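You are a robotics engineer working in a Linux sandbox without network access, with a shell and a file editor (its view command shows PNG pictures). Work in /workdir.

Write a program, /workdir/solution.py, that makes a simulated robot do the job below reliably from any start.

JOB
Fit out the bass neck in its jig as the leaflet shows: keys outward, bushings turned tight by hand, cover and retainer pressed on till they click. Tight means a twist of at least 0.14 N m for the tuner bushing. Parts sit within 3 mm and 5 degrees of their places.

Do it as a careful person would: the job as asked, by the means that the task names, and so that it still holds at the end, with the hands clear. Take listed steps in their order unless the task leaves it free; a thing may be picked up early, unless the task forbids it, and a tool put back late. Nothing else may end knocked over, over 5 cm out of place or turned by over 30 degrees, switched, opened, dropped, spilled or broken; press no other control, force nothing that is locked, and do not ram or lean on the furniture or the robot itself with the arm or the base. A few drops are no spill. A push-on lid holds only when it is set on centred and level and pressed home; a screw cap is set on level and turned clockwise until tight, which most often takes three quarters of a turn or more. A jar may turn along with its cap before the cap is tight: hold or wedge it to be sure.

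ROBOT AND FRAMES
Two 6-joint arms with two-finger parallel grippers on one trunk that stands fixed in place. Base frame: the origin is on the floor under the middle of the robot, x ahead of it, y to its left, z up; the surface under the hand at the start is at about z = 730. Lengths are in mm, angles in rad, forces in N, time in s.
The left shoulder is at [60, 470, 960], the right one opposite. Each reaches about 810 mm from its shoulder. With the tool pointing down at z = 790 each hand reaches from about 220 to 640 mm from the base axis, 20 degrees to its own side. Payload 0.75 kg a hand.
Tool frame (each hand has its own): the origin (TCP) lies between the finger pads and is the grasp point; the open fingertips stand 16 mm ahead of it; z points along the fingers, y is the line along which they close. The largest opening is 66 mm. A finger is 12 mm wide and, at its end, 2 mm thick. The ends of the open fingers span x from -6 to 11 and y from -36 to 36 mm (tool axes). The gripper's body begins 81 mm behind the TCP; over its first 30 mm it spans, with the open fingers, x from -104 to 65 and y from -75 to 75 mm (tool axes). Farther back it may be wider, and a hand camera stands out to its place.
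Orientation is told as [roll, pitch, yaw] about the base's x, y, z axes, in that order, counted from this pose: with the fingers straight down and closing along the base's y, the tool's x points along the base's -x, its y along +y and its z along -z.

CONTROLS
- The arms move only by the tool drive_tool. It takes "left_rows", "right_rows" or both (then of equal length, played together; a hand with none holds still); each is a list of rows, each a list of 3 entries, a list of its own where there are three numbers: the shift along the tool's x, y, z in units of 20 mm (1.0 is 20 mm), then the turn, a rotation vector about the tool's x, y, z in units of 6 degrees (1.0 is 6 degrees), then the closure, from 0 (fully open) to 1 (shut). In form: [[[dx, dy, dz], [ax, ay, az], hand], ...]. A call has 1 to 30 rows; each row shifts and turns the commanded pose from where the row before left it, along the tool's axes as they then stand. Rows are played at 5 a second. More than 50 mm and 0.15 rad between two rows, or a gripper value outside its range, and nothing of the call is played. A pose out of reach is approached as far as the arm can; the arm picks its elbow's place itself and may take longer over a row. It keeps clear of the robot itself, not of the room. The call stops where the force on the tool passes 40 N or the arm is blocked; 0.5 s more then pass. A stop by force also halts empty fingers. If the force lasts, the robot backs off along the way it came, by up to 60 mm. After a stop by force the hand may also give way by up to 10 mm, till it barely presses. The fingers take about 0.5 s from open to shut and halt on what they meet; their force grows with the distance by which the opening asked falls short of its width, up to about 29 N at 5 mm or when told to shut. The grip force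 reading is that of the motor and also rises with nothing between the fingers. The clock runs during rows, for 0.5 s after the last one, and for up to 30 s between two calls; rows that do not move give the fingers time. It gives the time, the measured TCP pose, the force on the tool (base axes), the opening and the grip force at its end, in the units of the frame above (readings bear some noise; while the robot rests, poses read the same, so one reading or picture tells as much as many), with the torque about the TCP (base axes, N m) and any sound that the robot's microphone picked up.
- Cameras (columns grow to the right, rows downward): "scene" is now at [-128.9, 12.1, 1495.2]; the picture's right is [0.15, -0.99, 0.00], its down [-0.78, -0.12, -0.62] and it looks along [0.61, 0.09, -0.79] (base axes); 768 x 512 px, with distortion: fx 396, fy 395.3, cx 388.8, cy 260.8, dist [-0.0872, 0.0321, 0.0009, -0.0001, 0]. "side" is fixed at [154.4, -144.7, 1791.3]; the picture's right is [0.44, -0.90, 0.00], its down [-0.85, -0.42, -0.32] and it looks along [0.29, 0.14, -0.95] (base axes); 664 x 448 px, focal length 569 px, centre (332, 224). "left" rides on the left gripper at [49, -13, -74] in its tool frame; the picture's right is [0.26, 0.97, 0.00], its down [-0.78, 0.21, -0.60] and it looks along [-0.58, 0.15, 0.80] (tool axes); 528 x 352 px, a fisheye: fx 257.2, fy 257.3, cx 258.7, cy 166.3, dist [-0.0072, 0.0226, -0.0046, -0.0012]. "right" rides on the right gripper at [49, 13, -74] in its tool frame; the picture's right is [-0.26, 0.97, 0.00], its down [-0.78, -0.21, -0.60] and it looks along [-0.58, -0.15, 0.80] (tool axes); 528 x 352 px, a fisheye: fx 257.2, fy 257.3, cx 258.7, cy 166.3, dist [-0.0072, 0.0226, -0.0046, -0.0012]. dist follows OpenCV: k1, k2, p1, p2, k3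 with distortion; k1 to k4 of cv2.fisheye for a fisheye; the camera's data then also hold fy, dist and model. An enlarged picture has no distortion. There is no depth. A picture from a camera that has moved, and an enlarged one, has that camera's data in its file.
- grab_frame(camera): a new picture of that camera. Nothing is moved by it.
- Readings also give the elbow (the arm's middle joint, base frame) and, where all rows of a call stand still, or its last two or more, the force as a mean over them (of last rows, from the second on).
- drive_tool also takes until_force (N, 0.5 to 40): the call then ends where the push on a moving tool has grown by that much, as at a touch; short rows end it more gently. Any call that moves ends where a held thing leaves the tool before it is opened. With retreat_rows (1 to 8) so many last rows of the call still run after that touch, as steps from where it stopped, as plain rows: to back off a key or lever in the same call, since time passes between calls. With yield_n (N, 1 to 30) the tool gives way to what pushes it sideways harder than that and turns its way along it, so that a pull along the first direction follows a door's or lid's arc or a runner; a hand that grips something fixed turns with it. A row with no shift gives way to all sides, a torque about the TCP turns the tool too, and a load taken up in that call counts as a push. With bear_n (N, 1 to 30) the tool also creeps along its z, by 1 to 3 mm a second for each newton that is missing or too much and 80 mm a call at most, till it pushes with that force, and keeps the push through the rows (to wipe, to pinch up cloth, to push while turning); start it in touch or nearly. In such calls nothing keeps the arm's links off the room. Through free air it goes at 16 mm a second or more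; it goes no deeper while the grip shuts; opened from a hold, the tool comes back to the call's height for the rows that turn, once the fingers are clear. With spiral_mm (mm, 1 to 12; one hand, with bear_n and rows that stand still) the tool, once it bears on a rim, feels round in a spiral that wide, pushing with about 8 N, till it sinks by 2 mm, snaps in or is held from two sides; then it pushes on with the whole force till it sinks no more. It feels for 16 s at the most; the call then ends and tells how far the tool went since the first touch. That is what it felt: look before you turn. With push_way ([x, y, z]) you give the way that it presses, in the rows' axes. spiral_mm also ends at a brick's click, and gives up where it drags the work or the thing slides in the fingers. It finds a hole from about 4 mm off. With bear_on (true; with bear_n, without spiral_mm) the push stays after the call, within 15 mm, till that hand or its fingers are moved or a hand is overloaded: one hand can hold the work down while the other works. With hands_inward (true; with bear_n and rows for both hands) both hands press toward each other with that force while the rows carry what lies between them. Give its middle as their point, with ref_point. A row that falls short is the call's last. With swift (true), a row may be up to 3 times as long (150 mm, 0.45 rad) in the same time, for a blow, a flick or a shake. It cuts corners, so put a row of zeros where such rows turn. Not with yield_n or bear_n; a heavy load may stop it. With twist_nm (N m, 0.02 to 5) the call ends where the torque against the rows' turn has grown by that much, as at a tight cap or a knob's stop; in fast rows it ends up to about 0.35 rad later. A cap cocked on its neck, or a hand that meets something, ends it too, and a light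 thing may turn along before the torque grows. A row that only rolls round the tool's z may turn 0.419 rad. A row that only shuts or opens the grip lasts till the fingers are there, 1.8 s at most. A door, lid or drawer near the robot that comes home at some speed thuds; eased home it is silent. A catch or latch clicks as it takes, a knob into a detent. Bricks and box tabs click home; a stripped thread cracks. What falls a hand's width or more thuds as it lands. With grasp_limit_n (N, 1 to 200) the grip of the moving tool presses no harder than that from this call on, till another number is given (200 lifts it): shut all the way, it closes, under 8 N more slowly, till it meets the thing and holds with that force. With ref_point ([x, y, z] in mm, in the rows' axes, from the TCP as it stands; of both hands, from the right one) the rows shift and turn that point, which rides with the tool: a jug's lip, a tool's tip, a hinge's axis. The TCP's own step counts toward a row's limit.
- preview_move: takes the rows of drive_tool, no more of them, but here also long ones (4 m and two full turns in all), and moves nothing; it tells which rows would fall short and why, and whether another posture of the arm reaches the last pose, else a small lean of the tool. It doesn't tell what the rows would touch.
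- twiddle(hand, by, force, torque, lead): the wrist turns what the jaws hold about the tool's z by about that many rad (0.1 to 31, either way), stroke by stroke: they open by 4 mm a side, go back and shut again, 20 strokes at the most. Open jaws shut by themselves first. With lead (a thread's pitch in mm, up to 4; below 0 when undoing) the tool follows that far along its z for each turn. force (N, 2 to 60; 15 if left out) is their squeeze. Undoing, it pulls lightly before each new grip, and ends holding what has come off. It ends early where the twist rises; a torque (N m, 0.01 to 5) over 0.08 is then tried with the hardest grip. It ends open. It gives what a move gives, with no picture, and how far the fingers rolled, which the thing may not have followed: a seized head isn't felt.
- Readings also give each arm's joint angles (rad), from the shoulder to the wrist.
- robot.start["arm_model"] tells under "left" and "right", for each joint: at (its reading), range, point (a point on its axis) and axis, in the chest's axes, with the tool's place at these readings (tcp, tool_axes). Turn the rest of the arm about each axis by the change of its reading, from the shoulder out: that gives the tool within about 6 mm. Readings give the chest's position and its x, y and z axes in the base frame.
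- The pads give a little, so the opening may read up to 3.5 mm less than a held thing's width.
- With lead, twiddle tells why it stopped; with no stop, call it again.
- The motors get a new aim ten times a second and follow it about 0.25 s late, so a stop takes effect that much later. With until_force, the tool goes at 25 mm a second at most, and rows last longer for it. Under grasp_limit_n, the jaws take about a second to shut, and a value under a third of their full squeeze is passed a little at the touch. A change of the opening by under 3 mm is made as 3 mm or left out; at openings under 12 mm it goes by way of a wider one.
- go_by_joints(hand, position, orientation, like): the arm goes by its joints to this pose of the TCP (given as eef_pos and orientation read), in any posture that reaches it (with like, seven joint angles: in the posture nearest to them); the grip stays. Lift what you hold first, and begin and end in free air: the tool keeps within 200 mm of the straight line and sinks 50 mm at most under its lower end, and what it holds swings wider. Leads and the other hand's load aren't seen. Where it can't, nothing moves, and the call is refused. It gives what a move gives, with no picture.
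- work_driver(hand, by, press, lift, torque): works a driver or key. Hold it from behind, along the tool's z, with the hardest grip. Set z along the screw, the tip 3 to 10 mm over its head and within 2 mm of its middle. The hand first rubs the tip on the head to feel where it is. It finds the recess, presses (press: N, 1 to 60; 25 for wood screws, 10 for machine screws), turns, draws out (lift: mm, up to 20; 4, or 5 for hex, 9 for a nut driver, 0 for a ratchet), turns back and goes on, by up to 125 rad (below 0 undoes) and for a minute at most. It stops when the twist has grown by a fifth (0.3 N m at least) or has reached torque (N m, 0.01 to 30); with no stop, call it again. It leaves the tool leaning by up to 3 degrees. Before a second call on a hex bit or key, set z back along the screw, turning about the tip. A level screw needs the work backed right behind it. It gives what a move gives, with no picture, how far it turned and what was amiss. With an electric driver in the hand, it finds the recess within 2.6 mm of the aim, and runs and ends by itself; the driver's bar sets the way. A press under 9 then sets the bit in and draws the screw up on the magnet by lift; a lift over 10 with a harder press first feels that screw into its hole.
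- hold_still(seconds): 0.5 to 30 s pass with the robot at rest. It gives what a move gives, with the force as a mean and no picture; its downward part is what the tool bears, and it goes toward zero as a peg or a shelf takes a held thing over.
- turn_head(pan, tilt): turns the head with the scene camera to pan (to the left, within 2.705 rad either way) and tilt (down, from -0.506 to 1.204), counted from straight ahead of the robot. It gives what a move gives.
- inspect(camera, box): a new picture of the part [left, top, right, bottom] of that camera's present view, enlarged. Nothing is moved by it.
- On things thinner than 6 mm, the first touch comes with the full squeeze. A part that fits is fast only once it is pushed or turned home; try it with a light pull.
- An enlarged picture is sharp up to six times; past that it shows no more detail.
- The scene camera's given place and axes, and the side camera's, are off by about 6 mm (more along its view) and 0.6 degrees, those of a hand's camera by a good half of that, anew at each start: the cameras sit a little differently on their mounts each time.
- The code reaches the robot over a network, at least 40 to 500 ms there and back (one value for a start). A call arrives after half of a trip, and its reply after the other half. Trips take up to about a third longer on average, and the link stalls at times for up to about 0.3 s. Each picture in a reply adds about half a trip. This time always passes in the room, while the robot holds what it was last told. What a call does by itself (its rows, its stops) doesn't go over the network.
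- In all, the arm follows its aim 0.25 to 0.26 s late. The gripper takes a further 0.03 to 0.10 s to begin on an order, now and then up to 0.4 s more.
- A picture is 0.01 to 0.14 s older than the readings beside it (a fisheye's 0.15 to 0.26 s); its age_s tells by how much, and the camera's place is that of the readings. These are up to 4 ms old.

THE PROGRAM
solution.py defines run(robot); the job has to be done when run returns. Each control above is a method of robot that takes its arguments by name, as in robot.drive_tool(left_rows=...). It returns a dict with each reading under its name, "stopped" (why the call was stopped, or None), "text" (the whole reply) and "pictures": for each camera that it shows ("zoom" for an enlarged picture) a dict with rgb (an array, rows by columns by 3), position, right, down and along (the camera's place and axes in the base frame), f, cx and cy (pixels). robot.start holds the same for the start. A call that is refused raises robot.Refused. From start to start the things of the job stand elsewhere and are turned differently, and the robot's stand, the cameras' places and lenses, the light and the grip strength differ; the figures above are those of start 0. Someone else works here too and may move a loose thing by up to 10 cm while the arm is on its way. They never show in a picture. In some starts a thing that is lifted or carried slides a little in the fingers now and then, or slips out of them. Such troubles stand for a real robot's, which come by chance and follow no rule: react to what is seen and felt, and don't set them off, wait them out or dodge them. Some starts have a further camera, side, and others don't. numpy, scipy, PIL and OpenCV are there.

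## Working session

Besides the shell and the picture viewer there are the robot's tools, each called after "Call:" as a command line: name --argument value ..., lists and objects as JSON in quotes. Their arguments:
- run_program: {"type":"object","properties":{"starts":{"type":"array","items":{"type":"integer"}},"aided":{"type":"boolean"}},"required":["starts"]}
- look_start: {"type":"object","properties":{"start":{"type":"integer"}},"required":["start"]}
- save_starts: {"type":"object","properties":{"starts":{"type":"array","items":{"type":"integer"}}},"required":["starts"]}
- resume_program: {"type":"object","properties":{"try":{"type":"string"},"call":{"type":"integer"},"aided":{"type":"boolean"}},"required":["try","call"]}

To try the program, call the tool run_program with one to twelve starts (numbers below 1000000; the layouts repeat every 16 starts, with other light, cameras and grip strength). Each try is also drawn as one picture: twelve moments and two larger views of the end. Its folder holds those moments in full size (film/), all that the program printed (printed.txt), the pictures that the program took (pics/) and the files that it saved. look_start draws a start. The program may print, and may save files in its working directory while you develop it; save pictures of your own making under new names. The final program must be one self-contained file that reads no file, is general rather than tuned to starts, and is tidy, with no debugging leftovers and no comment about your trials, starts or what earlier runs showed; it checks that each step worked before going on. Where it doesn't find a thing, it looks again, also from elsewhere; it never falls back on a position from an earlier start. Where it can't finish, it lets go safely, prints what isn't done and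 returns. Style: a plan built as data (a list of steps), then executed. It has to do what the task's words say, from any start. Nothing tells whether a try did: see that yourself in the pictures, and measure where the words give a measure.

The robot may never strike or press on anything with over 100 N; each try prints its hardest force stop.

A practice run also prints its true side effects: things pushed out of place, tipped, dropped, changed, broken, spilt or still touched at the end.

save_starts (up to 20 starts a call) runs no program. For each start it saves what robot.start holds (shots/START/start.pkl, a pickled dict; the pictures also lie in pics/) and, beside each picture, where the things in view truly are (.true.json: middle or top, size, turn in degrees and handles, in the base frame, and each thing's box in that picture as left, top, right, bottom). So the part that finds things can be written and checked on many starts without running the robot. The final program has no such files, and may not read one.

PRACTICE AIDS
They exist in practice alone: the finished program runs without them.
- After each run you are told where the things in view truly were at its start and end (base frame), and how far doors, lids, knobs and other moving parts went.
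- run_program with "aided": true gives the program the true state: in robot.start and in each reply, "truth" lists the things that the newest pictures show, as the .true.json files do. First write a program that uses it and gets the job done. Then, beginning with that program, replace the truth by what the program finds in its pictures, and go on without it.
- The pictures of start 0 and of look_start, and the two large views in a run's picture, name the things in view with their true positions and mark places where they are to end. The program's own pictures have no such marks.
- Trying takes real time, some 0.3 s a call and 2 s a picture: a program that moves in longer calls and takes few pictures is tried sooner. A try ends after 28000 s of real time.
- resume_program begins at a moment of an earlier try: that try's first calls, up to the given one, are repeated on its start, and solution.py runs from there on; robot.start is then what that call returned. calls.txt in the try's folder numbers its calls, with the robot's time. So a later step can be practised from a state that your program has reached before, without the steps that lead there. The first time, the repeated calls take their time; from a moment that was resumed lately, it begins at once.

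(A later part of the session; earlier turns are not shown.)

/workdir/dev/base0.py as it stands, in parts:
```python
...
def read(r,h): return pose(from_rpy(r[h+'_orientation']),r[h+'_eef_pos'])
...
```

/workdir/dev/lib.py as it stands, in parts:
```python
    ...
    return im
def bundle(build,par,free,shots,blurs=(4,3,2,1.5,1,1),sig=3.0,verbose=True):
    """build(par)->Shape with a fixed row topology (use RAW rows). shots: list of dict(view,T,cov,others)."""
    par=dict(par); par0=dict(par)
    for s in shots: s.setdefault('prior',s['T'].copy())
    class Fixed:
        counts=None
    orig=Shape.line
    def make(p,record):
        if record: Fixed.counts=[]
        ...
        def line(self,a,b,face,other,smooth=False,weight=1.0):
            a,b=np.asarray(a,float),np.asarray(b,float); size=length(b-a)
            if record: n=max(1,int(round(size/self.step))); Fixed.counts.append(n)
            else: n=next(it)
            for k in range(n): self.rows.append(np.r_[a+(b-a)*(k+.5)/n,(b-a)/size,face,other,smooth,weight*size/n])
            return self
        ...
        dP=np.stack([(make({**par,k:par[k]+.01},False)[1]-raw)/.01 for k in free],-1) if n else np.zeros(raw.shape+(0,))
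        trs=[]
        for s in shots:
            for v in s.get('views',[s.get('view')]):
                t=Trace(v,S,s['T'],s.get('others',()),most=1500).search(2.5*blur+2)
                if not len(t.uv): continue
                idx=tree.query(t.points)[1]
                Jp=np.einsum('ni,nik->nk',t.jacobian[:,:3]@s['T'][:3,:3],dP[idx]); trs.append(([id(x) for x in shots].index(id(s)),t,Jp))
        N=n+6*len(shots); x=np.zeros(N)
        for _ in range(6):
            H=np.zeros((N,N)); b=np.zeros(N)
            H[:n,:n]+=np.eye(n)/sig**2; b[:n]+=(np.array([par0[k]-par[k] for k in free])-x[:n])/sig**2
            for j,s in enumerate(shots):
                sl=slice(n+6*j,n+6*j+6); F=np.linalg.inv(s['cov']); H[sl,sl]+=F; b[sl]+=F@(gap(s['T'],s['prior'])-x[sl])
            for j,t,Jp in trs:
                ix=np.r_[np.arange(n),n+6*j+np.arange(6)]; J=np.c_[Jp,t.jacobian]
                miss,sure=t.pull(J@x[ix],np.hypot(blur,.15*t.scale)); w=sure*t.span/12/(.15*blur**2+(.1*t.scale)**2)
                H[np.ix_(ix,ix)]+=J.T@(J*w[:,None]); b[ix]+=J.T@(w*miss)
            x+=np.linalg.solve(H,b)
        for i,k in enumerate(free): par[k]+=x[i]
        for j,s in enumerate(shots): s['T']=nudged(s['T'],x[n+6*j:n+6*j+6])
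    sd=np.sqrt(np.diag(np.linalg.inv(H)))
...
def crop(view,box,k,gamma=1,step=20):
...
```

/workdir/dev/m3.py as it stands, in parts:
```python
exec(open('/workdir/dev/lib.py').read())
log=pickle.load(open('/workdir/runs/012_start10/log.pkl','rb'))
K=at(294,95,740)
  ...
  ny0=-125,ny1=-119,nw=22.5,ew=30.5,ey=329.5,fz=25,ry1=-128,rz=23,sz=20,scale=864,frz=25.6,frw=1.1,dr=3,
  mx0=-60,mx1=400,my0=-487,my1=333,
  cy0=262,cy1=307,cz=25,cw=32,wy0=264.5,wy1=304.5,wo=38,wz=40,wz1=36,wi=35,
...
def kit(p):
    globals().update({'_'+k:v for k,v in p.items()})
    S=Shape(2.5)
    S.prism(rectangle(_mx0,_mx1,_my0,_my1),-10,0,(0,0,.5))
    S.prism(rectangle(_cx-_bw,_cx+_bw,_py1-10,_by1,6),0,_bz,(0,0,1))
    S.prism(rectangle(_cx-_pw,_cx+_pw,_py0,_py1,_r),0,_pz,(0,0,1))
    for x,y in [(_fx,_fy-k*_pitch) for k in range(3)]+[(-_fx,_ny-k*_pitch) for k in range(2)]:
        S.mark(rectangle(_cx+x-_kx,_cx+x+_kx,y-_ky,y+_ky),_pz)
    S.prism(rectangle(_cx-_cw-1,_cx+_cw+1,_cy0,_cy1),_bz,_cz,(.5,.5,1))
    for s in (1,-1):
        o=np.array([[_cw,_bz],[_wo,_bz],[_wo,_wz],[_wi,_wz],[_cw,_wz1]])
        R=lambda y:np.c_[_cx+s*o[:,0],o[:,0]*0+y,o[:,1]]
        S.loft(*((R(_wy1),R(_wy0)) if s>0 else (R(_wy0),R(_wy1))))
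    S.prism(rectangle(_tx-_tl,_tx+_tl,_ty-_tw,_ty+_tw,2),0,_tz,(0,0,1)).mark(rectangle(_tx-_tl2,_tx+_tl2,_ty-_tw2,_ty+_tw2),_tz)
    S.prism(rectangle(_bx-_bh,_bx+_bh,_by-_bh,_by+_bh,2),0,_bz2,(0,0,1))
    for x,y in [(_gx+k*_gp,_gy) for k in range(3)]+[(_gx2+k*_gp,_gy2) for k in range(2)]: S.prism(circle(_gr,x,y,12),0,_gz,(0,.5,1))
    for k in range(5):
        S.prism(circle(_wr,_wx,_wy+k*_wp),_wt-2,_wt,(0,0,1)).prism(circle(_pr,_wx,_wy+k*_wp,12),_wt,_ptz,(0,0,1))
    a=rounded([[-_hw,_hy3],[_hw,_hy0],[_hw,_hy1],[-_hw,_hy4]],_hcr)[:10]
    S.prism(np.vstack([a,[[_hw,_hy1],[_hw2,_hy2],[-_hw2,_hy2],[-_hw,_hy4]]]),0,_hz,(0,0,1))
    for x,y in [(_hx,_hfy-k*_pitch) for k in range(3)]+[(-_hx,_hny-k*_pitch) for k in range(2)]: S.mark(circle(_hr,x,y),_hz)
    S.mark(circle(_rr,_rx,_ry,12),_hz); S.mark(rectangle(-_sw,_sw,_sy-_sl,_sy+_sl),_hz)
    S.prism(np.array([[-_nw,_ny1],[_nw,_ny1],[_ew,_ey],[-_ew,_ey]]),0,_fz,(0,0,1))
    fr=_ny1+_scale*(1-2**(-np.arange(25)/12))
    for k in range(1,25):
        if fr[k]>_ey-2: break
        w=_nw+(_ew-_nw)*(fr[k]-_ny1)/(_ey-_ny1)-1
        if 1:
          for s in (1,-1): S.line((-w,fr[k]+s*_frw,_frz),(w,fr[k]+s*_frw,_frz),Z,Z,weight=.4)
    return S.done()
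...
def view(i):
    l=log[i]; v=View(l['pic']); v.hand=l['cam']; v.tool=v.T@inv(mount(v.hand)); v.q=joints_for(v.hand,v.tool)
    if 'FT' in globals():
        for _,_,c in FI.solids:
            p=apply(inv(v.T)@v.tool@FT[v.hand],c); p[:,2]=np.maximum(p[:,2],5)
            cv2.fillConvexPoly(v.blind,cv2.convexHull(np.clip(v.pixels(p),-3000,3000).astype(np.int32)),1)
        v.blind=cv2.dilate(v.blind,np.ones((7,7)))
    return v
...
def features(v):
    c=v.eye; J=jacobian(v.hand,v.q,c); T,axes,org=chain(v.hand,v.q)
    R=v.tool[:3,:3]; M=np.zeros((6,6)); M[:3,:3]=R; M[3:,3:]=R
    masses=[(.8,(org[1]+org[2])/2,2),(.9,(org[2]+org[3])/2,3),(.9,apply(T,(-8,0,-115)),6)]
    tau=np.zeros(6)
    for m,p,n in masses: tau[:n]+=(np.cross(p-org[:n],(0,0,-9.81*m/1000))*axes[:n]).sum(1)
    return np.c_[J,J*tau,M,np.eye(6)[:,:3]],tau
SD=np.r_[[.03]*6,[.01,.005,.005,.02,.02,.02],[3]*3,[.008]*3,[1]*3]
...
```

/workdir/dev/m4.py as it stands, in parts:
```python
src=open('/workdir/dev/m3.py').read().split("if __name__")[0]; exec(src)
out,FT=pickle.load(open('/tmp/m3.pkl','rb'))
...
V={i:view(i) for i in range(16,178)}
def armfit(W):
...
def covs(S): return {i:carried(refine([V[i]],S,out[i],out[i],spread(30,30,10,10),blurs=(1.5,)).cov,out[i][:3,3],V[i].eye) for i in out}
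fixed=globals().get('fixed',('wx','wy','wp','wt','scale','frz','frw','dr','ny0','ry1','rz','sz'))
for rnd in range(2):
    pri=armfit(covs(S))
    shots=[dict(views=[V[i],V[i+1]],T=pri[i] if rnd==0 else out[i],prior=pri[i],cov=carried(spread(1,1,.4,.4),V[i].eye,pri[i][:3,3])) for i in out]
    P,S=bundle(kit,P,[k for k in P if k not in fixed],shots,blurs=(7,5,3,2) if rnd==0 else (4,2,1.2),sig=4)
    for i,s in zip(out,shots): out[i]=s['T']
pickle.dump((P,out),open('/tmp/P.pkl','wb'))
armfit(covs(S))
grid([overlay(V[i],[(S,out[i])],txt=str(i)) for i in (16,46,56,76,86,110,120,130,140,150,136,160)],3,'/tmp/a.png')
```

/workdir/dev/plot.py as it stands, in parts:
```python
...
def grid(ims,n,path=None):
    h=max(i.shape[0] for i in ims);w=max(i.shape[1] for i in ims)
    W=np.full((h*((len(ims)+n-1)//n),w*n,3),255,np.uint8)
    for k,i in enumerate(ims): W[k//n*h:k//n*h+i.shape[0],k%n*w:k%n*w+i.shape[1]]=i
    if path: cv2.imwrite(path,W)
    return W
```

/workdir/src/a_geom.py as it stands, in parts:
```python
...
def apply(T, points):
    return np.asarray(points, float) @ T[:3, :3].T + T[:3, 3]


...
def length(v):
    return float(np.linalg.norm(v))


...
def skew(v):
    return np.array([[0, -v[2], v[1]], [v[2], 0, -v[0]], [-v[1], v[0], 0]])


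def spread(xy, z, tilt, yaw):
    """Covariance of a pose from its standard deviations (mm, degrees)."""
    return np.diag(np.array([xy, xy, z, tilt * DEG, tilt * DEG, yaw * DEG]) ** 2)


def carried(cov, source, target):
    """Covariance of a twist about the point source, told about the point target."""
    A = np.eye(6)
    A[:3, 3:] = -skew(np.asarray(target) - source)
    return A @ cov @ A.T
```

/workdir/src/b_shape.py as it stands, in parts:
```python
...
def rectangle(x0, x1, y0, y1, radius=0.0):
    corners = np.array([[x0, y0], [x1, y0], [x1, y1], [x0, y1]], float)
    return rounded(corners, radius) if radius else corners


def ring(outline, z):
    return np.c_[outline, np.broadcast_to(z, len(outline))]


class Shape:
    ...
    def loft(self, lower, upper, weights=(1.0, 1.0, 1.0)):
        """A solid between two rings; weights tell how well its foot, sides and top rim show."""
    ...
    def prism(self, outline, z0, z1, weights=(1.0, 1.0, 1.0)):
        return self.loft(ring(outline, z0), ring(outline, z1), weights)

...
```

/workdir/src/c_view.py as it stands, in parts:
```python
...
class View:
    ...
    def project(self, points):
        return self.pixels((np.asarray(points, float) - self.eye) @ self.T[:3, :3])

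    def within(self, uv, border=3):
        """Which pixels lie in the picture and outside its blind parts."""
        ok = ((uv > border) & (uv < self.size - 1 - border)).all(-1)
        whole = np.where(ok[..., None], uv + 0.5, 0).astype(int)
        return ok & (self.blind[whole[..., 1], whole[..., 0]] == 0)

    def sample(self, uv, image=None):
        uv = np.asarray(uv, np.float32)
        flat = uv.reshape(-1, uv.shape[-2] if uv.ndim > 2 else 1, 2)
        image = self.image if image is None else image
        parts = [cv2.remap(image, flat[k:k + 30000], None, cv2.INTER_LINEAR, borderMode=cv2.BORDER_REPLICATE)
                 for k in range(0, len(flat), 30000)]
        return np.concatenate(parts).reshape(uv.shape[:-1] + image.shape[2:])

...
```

View /tmp/a.png

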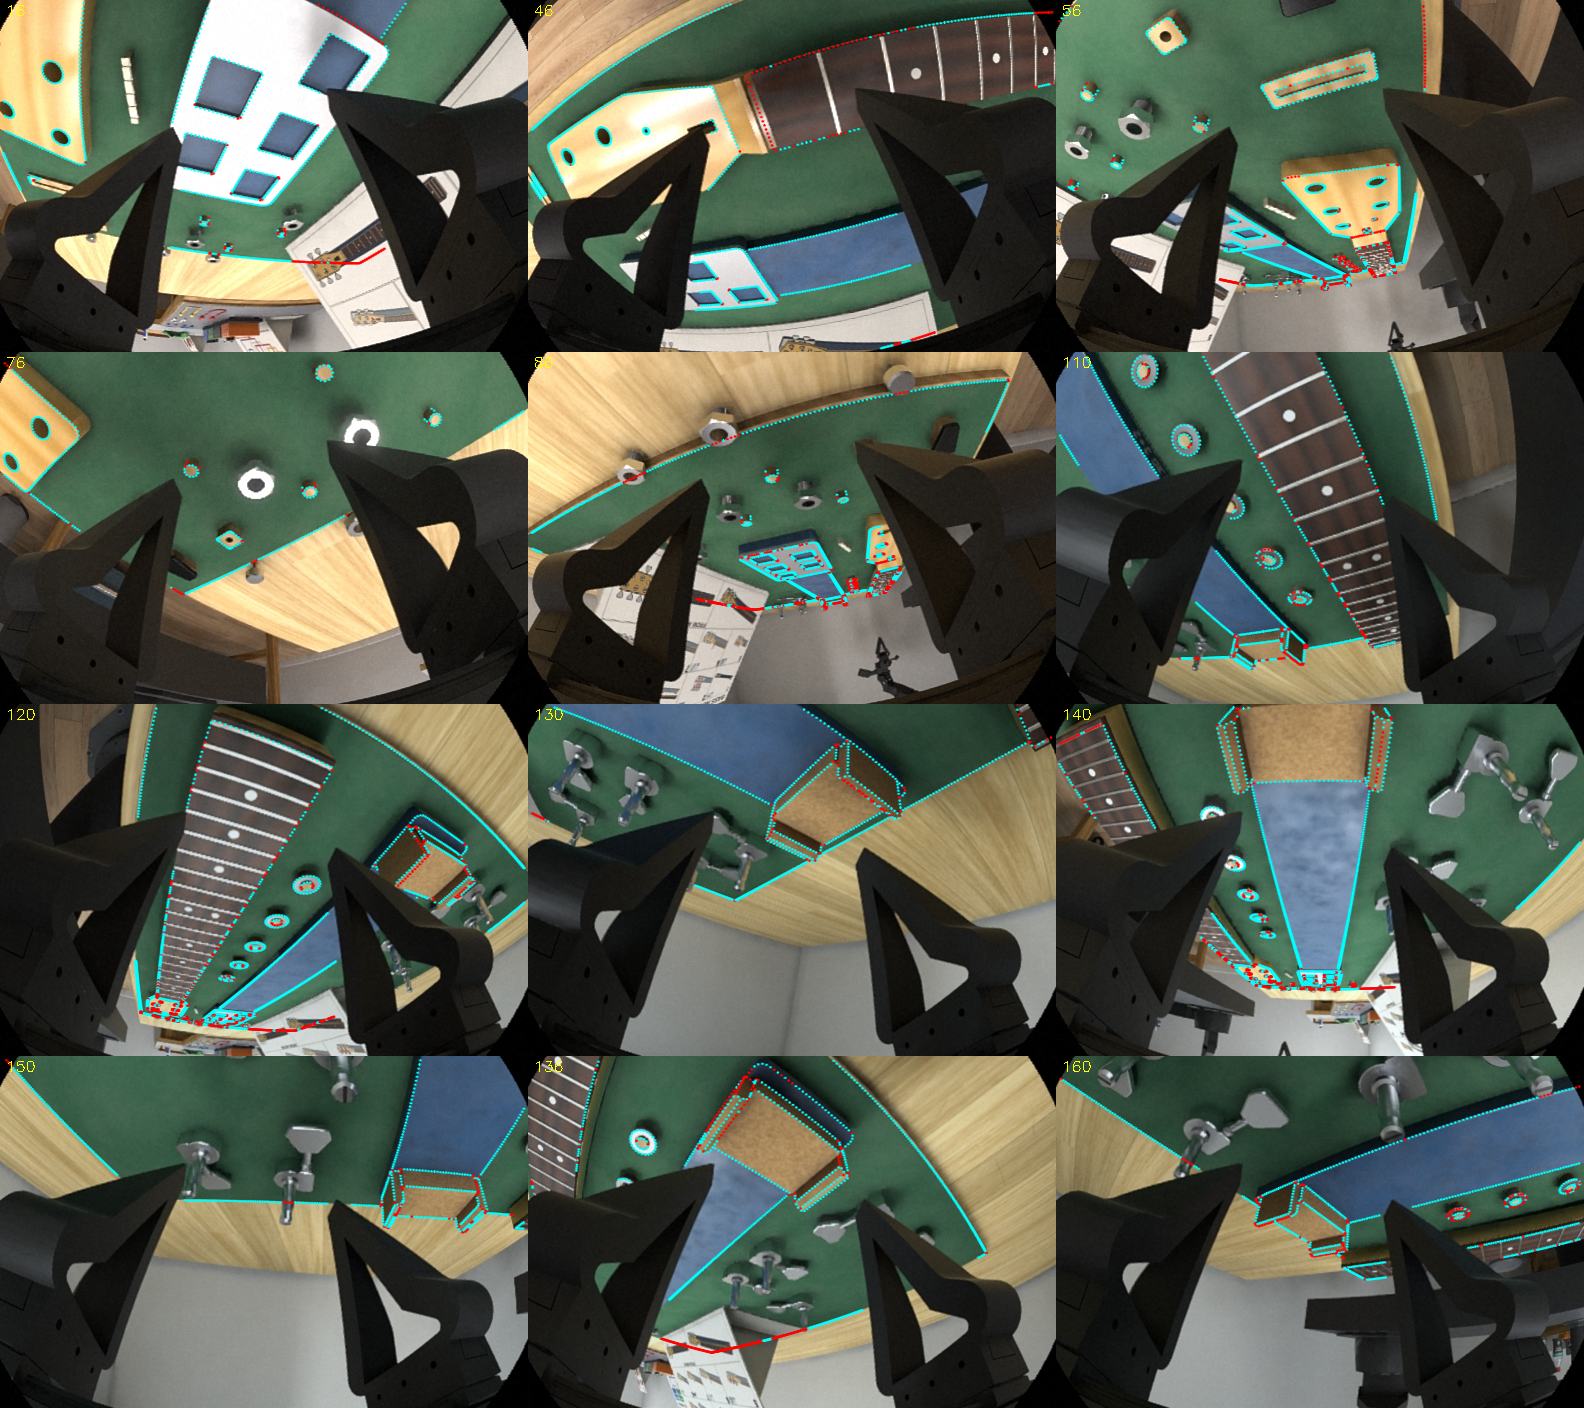

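```bash
cd /workdir && python - <<'E'
s=open('dev/lib.py').read()
s=s.replace("sig=3.0,verbose=True)","sig=3.0,verbose=True,shared=None)")
s=s.replace("N=n+6*len(shots); x=np.zeros(N)","m=0 if shared is None else len(shared); N=n+6*len(shots)+m; x=np.zeros(N)")
s=s.replace("""F=np.linalg.inv(s['cov']); H[sl,sl]+=F; b[sl]+=F@(gap(s['T'],s['prior'])-x[sl])""",
"""F=np.linalg.inv(s['cov']); ix=np.r_[n+6*j+np.arange(6),N-m+np.arange(m)]; A=np.c_[np.eye(6),-s['G']] if m else np.eye(6)
                H[np.ix_(ix,ix)]+=A.T@F@A; b[ix]+=A.T@F@(gap(s['T'],s['prior'])-A@x[ix])
            if m: H[N-m:,N-m:]+=np.diag(1/shared**2); b[N-m:]-=x[N-m:]/shared**2""")
open('dev/lib.py','w').write(s)
s=open('dev/m3.py').read()
s=s.replace("S.prism(rectangle(_mx0,_mx1,_my0,_my1),-10,0,(0,0,.5))","S.prism(rectangle(_mx0,_mx1,_my0,_my1),-10,_mz,(0,0,.5))").replace("mx0=-60,","mz=0,lw=22.5,mx0=-60,")
s=s.replace("0,_fz,(0,0,1))\n","0,_fz,(0,0,.5))\n    S.loft(ring(rectangle(-_hw2,_hw2,_hy2,_ny0),_hz-.01),ring(rectangle(-_lw,_lw,_ry1,_ny0),_rz),(0,.7,.7))\n    S.prism(rectangle(-_lw,_lw,_ny0-1,_ny1+1),0,_sz,(0,0,.5))\n    S.line((-22,_ny0+.01,_sz+.01),(22,_ny0+.01,_sz+.01),Z,Z,weight=.3).line((-22,_ny1-.01,_sz+.01),(22,_ny1-.01,_sz+.01),Z,Z,weight=.3)\n")
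s=s.replace("_frz),(w,fr[k]+s*_frw,_frz)","_fz+_frz),(w,fr[k]+s*_frw,_fz+_frz)").replace("fr=_ny1+_scale","fr=_f0+_scale").replace("mz=0,","mz=0,f0=-119,").replace("range(1,25):\n        if fr[k]>_ey-2: break","range(1,21):")
open('dev/m3.py','w').write(s)
s=open('dev/m4.py').read()
a=s.index("for rnd in range(2)"); b=s.index("pickle.dump((P,out)")
s=s[:a]+'''for rnd in range(2):
    W=covs(S); pri=armfit(W)
    for k in range(2):
        W={i:W[i]+np.diag(gap(K@inv(pri[i])@V[i].T,K@inv(out[i])@V[i].T)**2) for i in out}; pri=armfit(W)
    shots=[]
    for i in out:
        v=V[i]; F,_=features(v); A=np.eye(6); A[:3,3:]=-skew(pri[i][:3,3]-v.eye); G=np.zeros((6,2*len(SD))); o=len(SD)*(v.hand=='left'); G[:,o:o+len(SD)]=-A@F
        shots.append(dict(views=[v,V[i+1]],T=pri[i],prior=pri[i],G=G,cov=carried(spread(.3,.3,.12,.12),V[i].eye,pri[i][:3,3])))
    P,S=bundle(kit,P,[k for k in P if k not in fixed],shots,blurs=(5,3,2) if rnd==0 else (3,2,1.2),sig=4,shared=np.r_[SD,SD])
    for i,s in zip(out,shots): out[i]=s['T']
'''+s[b:]
s=s.replace("(16,46,56,76,86,110,120,130,140,150,136,160)","(47,49,43,110,120,125,119,131,137)").replace("[(S,out[i])]","[(S,out[i//2*2])]")
open('dev/m4.py','w').write(s)
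E
sed -i 's/^SD=.*/SD=np.r_[[.03]*6,[.001,.002,.002,.005,.005,.005],[4]*3,[.008]*3,[1]*3]/' dev/m3.py
python dev/m4.py "
for k in 'bz pz hz cz wz wz1 tz bz2 gz ptz'.split(): P[k]-=.7
P.update(scale=648,frw=1.1,ey=329.5,frz=.6,fz=25.5,ny1=-118.5,ny0=-124.5,f0=-118.5,ry1=-127.5,rz=24,sz=21,wt=10);fixed=('wx','wy','wp','dr','wt','frw')" | tail -3
```

```text
cx=145.81±0.03 bw=37.57±0.01 pw=45.85±0.02 by1=323.74±0.05 py0=-332.10±0.08 py1=-180.19±0.06 bz=12.15±0.02 pz=16.38±0.03 fx=23.01±0.01 fy=-204.62±0.06 ny=-237.69±0.07 pitch=52.03±0.02 ky=15.83±0.01 kx=13.33±0.01 r=5.90±0.09 hz=15.31±0.03 hw=41.65±0.01 hy0=-332.86±0.10 hy3=-312.40±0.10 hy1=-181.21±0.10 hy4=-207.20±0.19 hy2=-147.32±0.05 hw2=22.63±0.02 hr=7.33±0.01 hx=23.01±0.01 hfy=-202.25±0.06 hny=-240.29±0.07 rx=-13.03±0.06 ry=-202.29±0.08 rr=2.29±0.04 sy=-164.28±0.06 sl=9.33±0.03 sw=3.82±0.02 hcr=6.17±0.15 ny0=-127.63±0.05 ny1=-121.95±0.05 nw=22.17±0.01 ew=30.70±0.02 ey=327.96±0.05 fz=26.76±0.02 ry1=-128.64±0.05 rz=25.09±0.04 sz=22.03±0.06 scale=656.33±0.12 frz=-0.07±0.02 mz=-0.13±0.04 f0=-124.02±0.05 lw=22.71±0.02 mx0=-64.10±0.03 mx1=456.26±0.23 my0=-490.22±0.12 my1=346.97±0.05 cy0=269.21±0.04 cy1=313.70±0.04 cz=27.03±0.03 cw=31.10±0.02 wy0=272.12±0.05 wy1=311.08±0.05 wo=38.01±0.02 wz=40.37±0.03 wz1=36.33±0.04 wi=34.45±0.02 tx=-8.04±0.03 ty=-394.05±0.10 tl=28.40±0.02 tw=8.94±0.01 tz=4.45±0.04 tl2=23.44±0.03 tw2=2.95±0.01 bx=41.91±0.05 by=-450.03±0.11 bh=6.94±0.02 bz2=9.31±0.05 gx=63.89±0.04 gy=-394.06±0.10 gp=87.92±0.05 gx2=107.83±0.05 gy2=-449.98±0.11 gr=4.10±0.01 gz=7.83±0.04 wr=10.73±0.01 pr=5.09±0.01 ptz=11.17±0.02
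left [-0.18 -0.36  0.21  1.06 -2.13  0.35  0.   -0.    0.12  0.32 -0.33 -0.  ] [ 6.36 -2.86 -3.69 -0.01  0.   -0.   -4.63 -0.81  1.87] rms [0.45 0.81 0.72 0.16 0.18 0.11]
right [-0.86 -0.16 -0.1   2.85  0.28  1.75  0.   -0.01  0.03  0.11  0.05  0.  ] [-2.21  2.71 -4.97  0.    0.    0.   -0.86 -4.   -0.08] rms [0.18 0.36 0.31 0.07 0.1  0.06]
```

View /tmp/a.png

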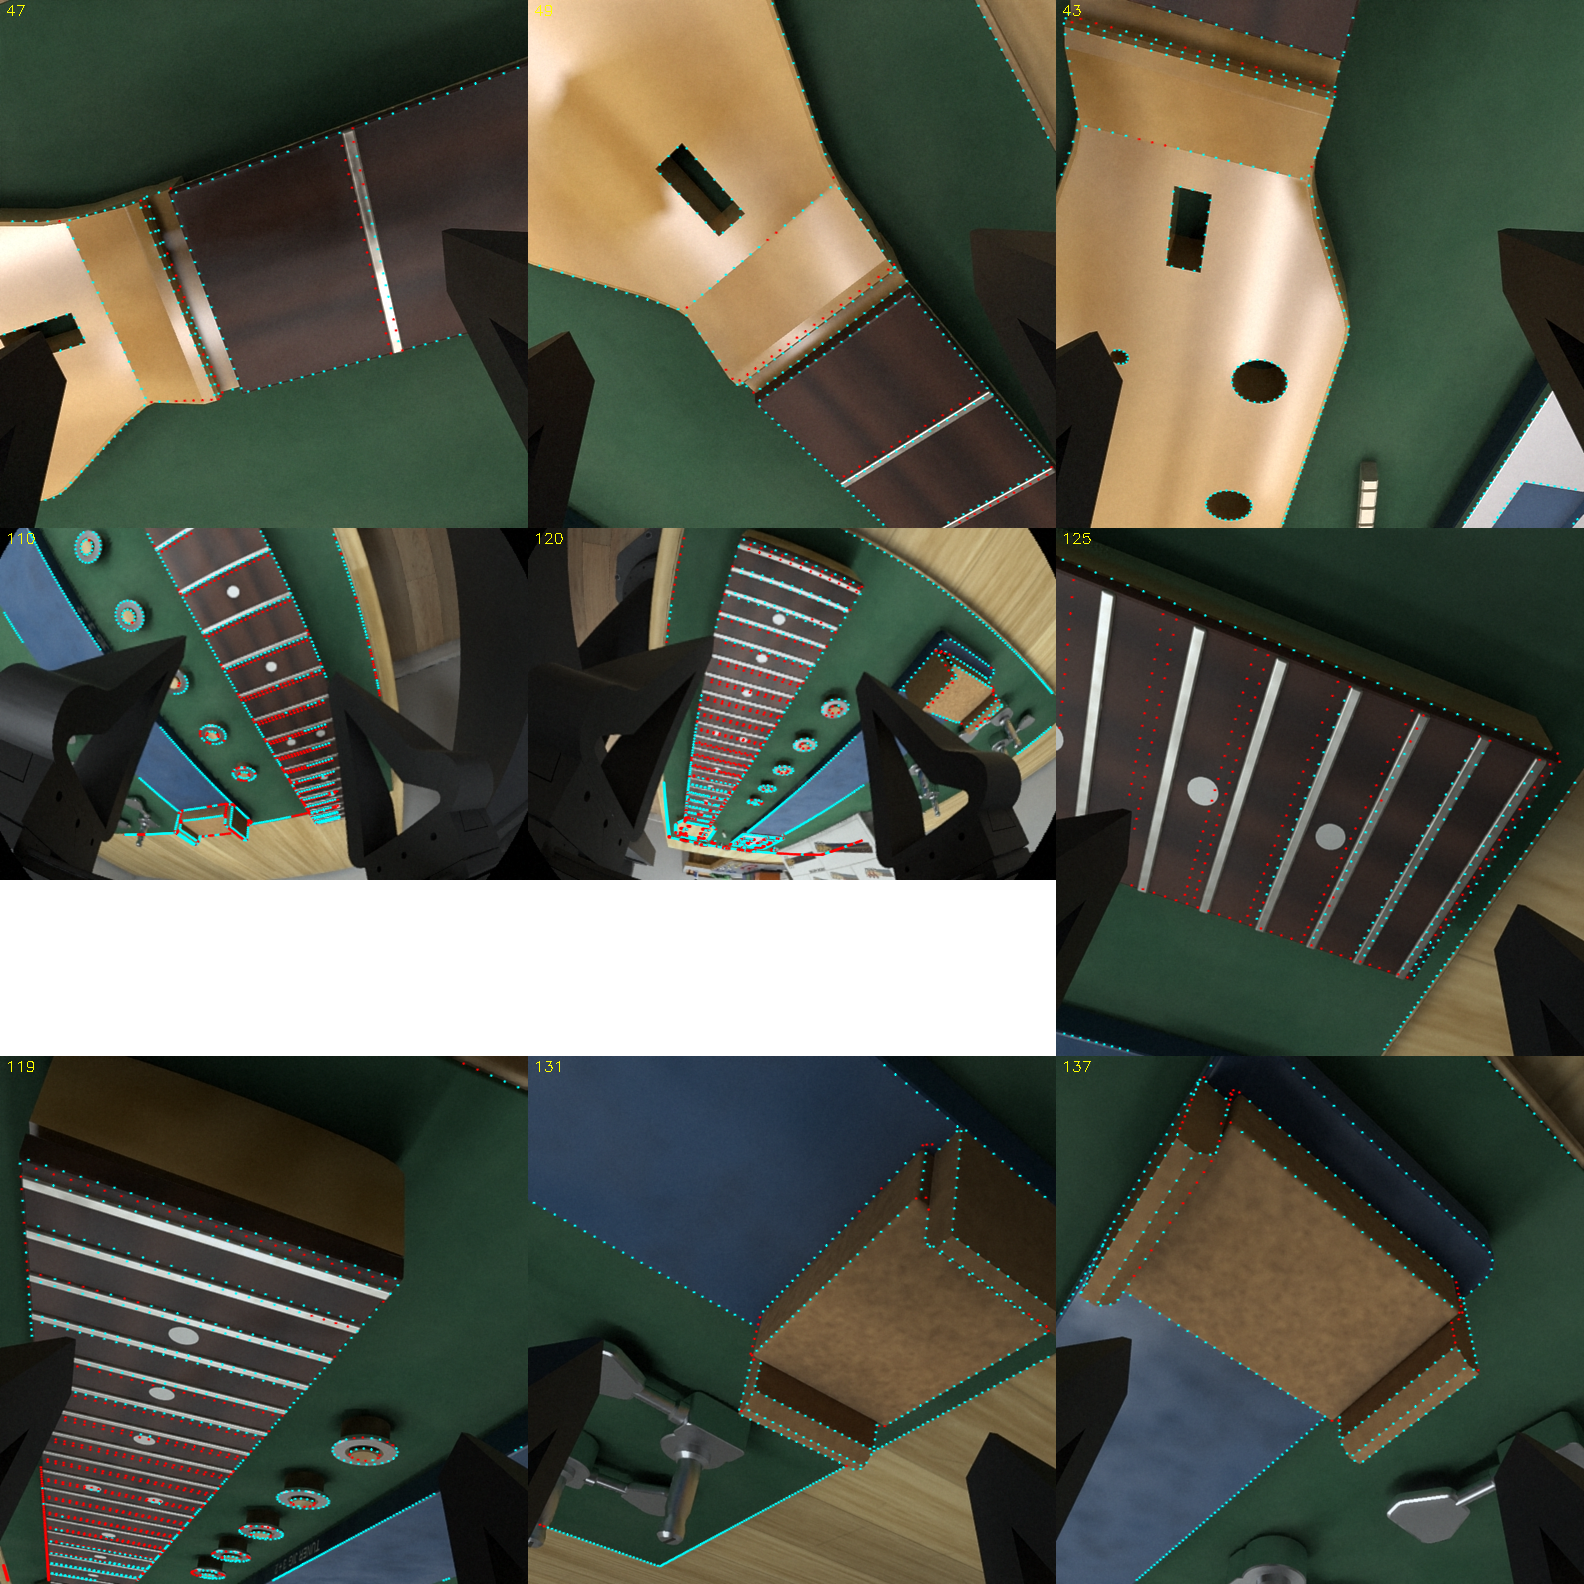

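```bash
cd /workdir && cat > /tmp/o.py <<'E'
src=open('/workdir/dev/m3.py').read().split("if __name__")[0]; exec(src)
from scipy.signal import find_peaks
P,out=pickle.load(open('/tmp/P.pkl','rb'))
for i in (46,48,50,172,108,110,112,116,120,124):
    v=view(i); ys=np.arange(-130,335,.1); pts=np.stack([ys*0+12,ys,ys*0+26],1); W=apply(out[i],pts)
    uv=v.project(W); g=v.sample(uv).min(1)*v.within(uv)*(np.linalg.norm(W-v.eye,axis=1)<230)
    print(i,ys[find_peaks(cv2.GaussianBlur(g,(0,0),5).ravel(),prominence=35)[0]])
E
python /tmp/o.py
```

```text
46 [-124.5  -86.9  -20.2   10.4   39.1   66.6]
48 [-86.1 -52.1 -20. ]
50 [-86.2 -52.2 -20.1  10.2]
172 [-86.4 -20.   10.2]
108 [ 65.9  91.2 115.2 137.8 159.2 179.4 189.2 198.3 216.3 233.6 249.4 264.4]
110 [ 38.8  66.2  92.  116.1 139.  160.7 181.2 190.5 200.4 218.8 236.3]
112 [-53.3 -21.    9.4  38.1  65.3  90.7 114.8 137.4 158.7 178.8 188.5 197.7 215.6 232.8 248.8 263.8 277.7 290.1]
116 [-52.3 -20.3  10.   38.5  65.3  90.6 114.5 137.  158.2 178.1 188.6 196.7 214.6 231.4 247.3 262.3 276.2 289.6 302.1 313.9]
120 [173.4 183.9 192.5 210.8 227.9 244.4 259.6 274.  287.8 300.6 312.9 324.4]
124 [117.1 137.2 158.  177.6 187.  196.2 213.8 230.4 246.2 261.1 275.3 288.6 301.1 313.  324.4]
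```

```bash
cd /workdir && sed -i 's/range(1,21):/range(1,22):/' dev/m3.py && python dev/m4.py "
for k in 'py0 py1 fy ny hy0 hy3 hy1 hy4 hy2 hfy hny ry sy ny1 ny0 ry1 my0 ty by gy gy2'.split(): P[k]+=2
for i in out:
  if i<96: out[i]=out[i]@at(0,-2,0)
P.update(scale=640,frw=1.1,ey=331,frz=.5,fz=25.8,f0=-120,ry1=-128,rz=24.5);fixed=('wx','wy','wp','dr','wt','frw','frz')" | tail -3;  python dev/m4.py "fixed=('wx','wy','wp','dr','wt')" | tail -3
```

```text
cx=145.81±0.03 bw=37.63±0.01 pw=45.85±0.01 by1=324.93±0.05 py0=-330.17±0.08 py1=-178.30±0.06 bz=12.35±0.02 pz=16.67±0.03 fx=23.01±0.01 fy=-202.71±0.06 ny=-235.77±0.06 pitch=52.03±0.02 ky=15.83±0.01 kx=13.33±0.01 r=5.95±0.10 hz=15.56±0.03 hw=41.66±0.01 hy0=-330.92±0.10 hy3=-310.39±0.10 hy1=-179.16±0.10 hy4=-205.25±0.19 hy2=-145.28±0.05 hw2=22.61±0.02 hr=7.33±0.01 hx=23.01±0.01 hfy=-200.28±0.06 hny=-238.32±0.07 rx=-13.03±0.06 ry=-200.30±0.08 rr=2.29±0.04 sy=-162.25±0.06 sl=9.33±0.03 sw=3.82±0.02 hcr=6.16±0.16 ny0=-126.20±0.05 ny1=-119.92±0.05 nw=22.26±0.01 ew=30.37±0.02 ey=329.98±0.04 fz=27.15±0.02 ry1=-126.23±0.05 rz=26.17±0.03 sz=22.21±0.06 scale=635.71±0.10 mz=0.13±0.04 f0=-120.28±0.04 lw=22.68±0.02 mx0=-64.01±0.03 mx1=457.08±0.23 my0=-488.29±0.12 my1=348.25±0.05 cy0=270.31±0.04 cy1=314.88±0.04 cz=27.29±0.03 cw=31.16±0.02 wy0=273.22±0.04 wy1=312.25±0.05 wo=38.07±0.02 wz=40.63±0.03 wz1=36.57±0.04 wi=34.51±0.02 tx=-7.98±0.03 ty=-392.12±0.09 tl=28.39±0.02 tw=8.94±0.01 tz=4.72±0.04 tl2=23.44±0.03 tw2=2.95±0.01 bx=41.95±0.05 by=-448.08±0.11 bh=6.94±0.02 bz2=9.59±0.05 gx=63.92±0.04 gy=-392.12±0.09 gp=87.91±0.05 gx2=107.87±0.05 gy2=-448.03±0.11 gr=4.10±0.01 gz=8.11±0.04 wr=10.76±0.01 pr=5.07±0.01 ptz=11.24±0.02
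left [-0.28 -0.49  0.09  1.01 -1.76  0.3   0.    0.02  0.04  0.11 -0.15 -0.  ] [ 6.61 -2.7  -4.41 -0.    0.   -0.   -6.   -0.24 -0.11] rms [0.37 0.38 0.47 0.09 0.07 0.07]
right [-0.87 -0.19 -0.13  2.84  0.35  1.75  0.    0.    0.02  0.08  0.06  0.  ] [-2.22  2.71 -5.21  0.    0.    0.   -1.02 -2.12 -0.15] rms [0.17 0.18 0.22 0.06 0.08 0.04]
cx=145.86±0.03 bw=37.63±0.01 pw=45.87±0.01 by1=324.96±0.05 py0=-330.24±0.08 py1=-178.32±0.06 bz=12.21±0.02 pz=16.47±0.03 fx=23.02±0.01 fy=-202.75±0.06 ny=-235.81±0.06 pitch=52.05±0.02 ky=15.84±0.01 kx=13.34±0.01 r=5.88±0.09 hz=15.28±0.03 hw=41.68±0.01 hy0=-331.01±0.10 hy3=-310.47±0.10 hy1=-179.13±0.10 hy4=-205.30±0.19 hy2=-145.25±0.05 hw2=22.61±0.02 hr=7.33±0.01 hx=23.03±0.01 hfy=-200.30±0.06 hny=-238.35±0.07 rx=-13.04±0.06 ry=-200.30±0.08 rr=2.29±0.04 sy=-162.24±0.06 sl=9.34±0.03 sw=3.82±0.02 hcr=6.14±0.15 ny0=-126.15±0.05 ny1=-119.85±0.05 nw=22.38±0.01 ew=30.41±0.02 ey=329.02±0.04 fz=26.60±0.02 ry1=-126.17±0.05 rz=25.85±0.03 sz=21.85±0.06 scale=637.02±0.10 frz=0.69±0.02 frw=-0.00±0.00 mz=-0.08±0.04 f0=-121.25±0.04 lw=22.73±0.02 mx0=-64.05±0.03 mx1=457.32±0.23 my0=-488.43±0.12 my1=348.46±0.05 cy0=270.27±0.04 cy1=314.88±0.04 cz=27.15±0.03 cw=31.17±0.02 wy0=273.19±0.04 wy1=312.25±0.05 wo=38.09±0.02 wz=40.51±0.03 wz1=36.45±0.04 wi=34.52±0.02 tx=-8.00±0.03 ty=-392.24±0.09 tl=28.41±0.02 tw=8.95±0.01 tz=4.46±0.04 tl2=23.45±0.03 tw2=2.95±0.01 bx=41.95±0.05 by=-448.22±0.11 bh=6.94±0.02 bz2=9.36±0.05 gx=63.94±0.04 gy=-392.23±0.09 gp=87.95±0.05 gx2=107.90±0.05 gy2=-448.16±0.11 gr=4.10±0.01 gz=7.89±0.04 wr=10.77±0.01 pr=5.05±0.01 ptz=11.27±0.02
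left [-0.25 -0.43  0.38  1.01 -1.95  0.32  0.    0.02 -0.03 -0.03 -0.   -0.  ] [ 6.46 -2.53 -4.49 -0.    0.   -0.   -5.84 -0.07  0.8 ] rms [0.26 0.47 0.36 0.1  0.08 0.1 ]
right [-0.87 -0.19 -0.09  2.82  0.34  1.77  0.    0.    0.    0.07  0.1   0.  ] [-2.21  2.74 -5.18  0.    0.    0.   -1.12 -2.19 -0.27] rms [0.19 0.17 0.22 0.06 0.09 0.04]
```

View /tmp/a.png

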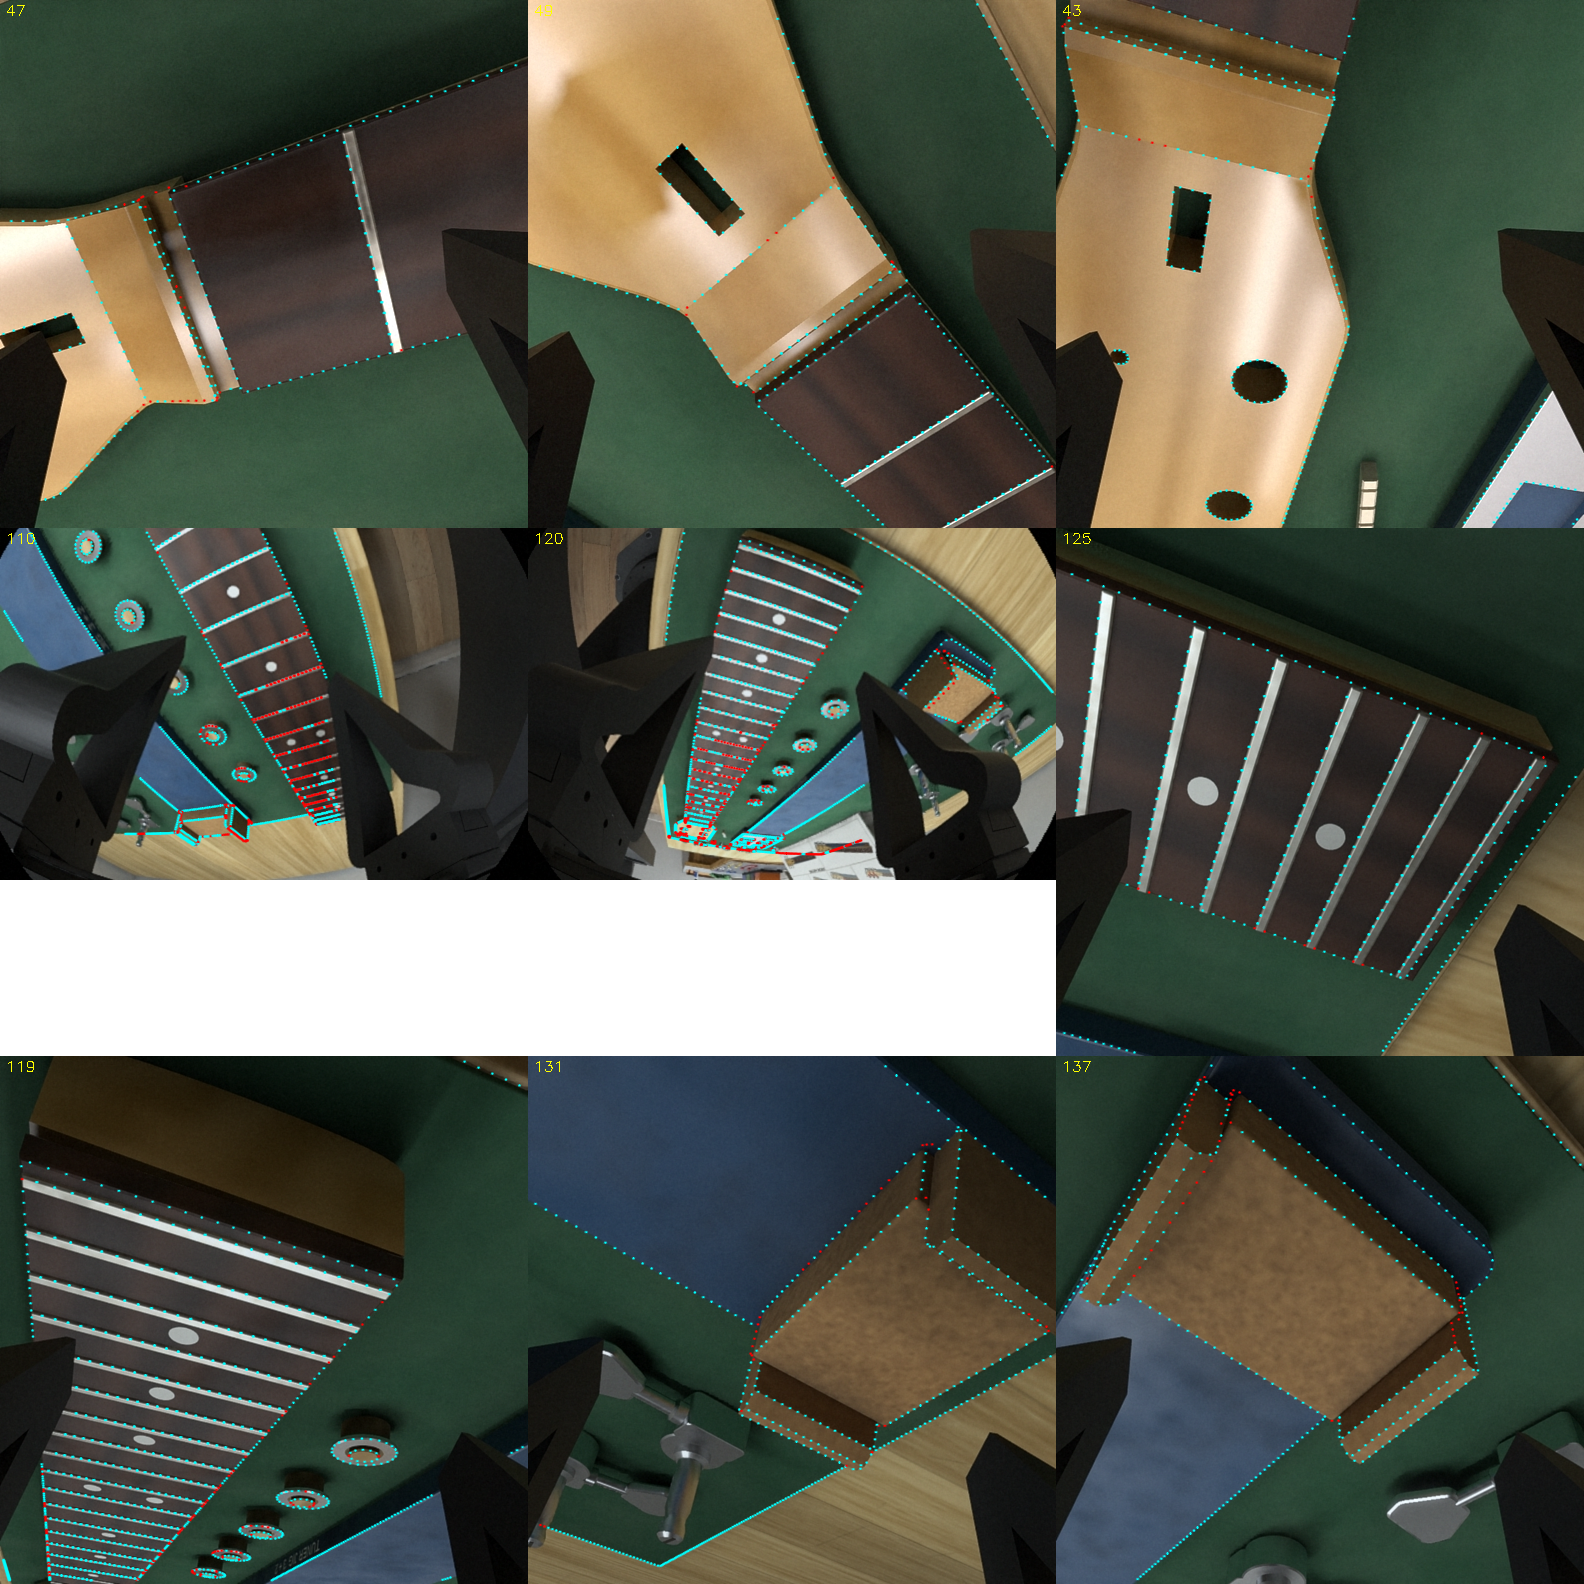

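```bash
cd /workdir && cp /tmp/P.pkl dev/P012.pkl && cp /tmp/m3.pkl dev/m3.pkl
cat > dev/k12.py <<'E'
src=open('/workdir/dev/m3.py').read().split("if __name__")[0]; exec(src)
_,FT=pickle.load(open('/workdir/dev/m3.pkl','rb')); PK,out=pickle.load(open('/workdir/dev/P012.pkl','rb'))
def kview(i):
    v=view(i); v.T=inv(out[i//2*2])@v.T; return v
def around(v,P,r):
    u=v.project(P); s=length(v.project(np.asarray(P)+v.T[:3,0])-u); return (u[0]-r*s,u[1]-r*s,u[0]+r*s,u[1]+r*s),s
E
cat > /tmp/o.py <<'E'
exec(open('/workdir/dev/k12.py').read())
ims=[crop(kview(i),b,2,.6,1000) for i,b in ((153,(50,90,400,380)),(157,(60,20,410,370)),(149,(100,170,450,470)),(131,(20,250,370,520)),(151,(170,150,520,460)),(143,(40,30,390,370)))]
grid(ims,3,'/tmp/a.png')
E
python /tmp/o.py
```

```text
(no output)
```

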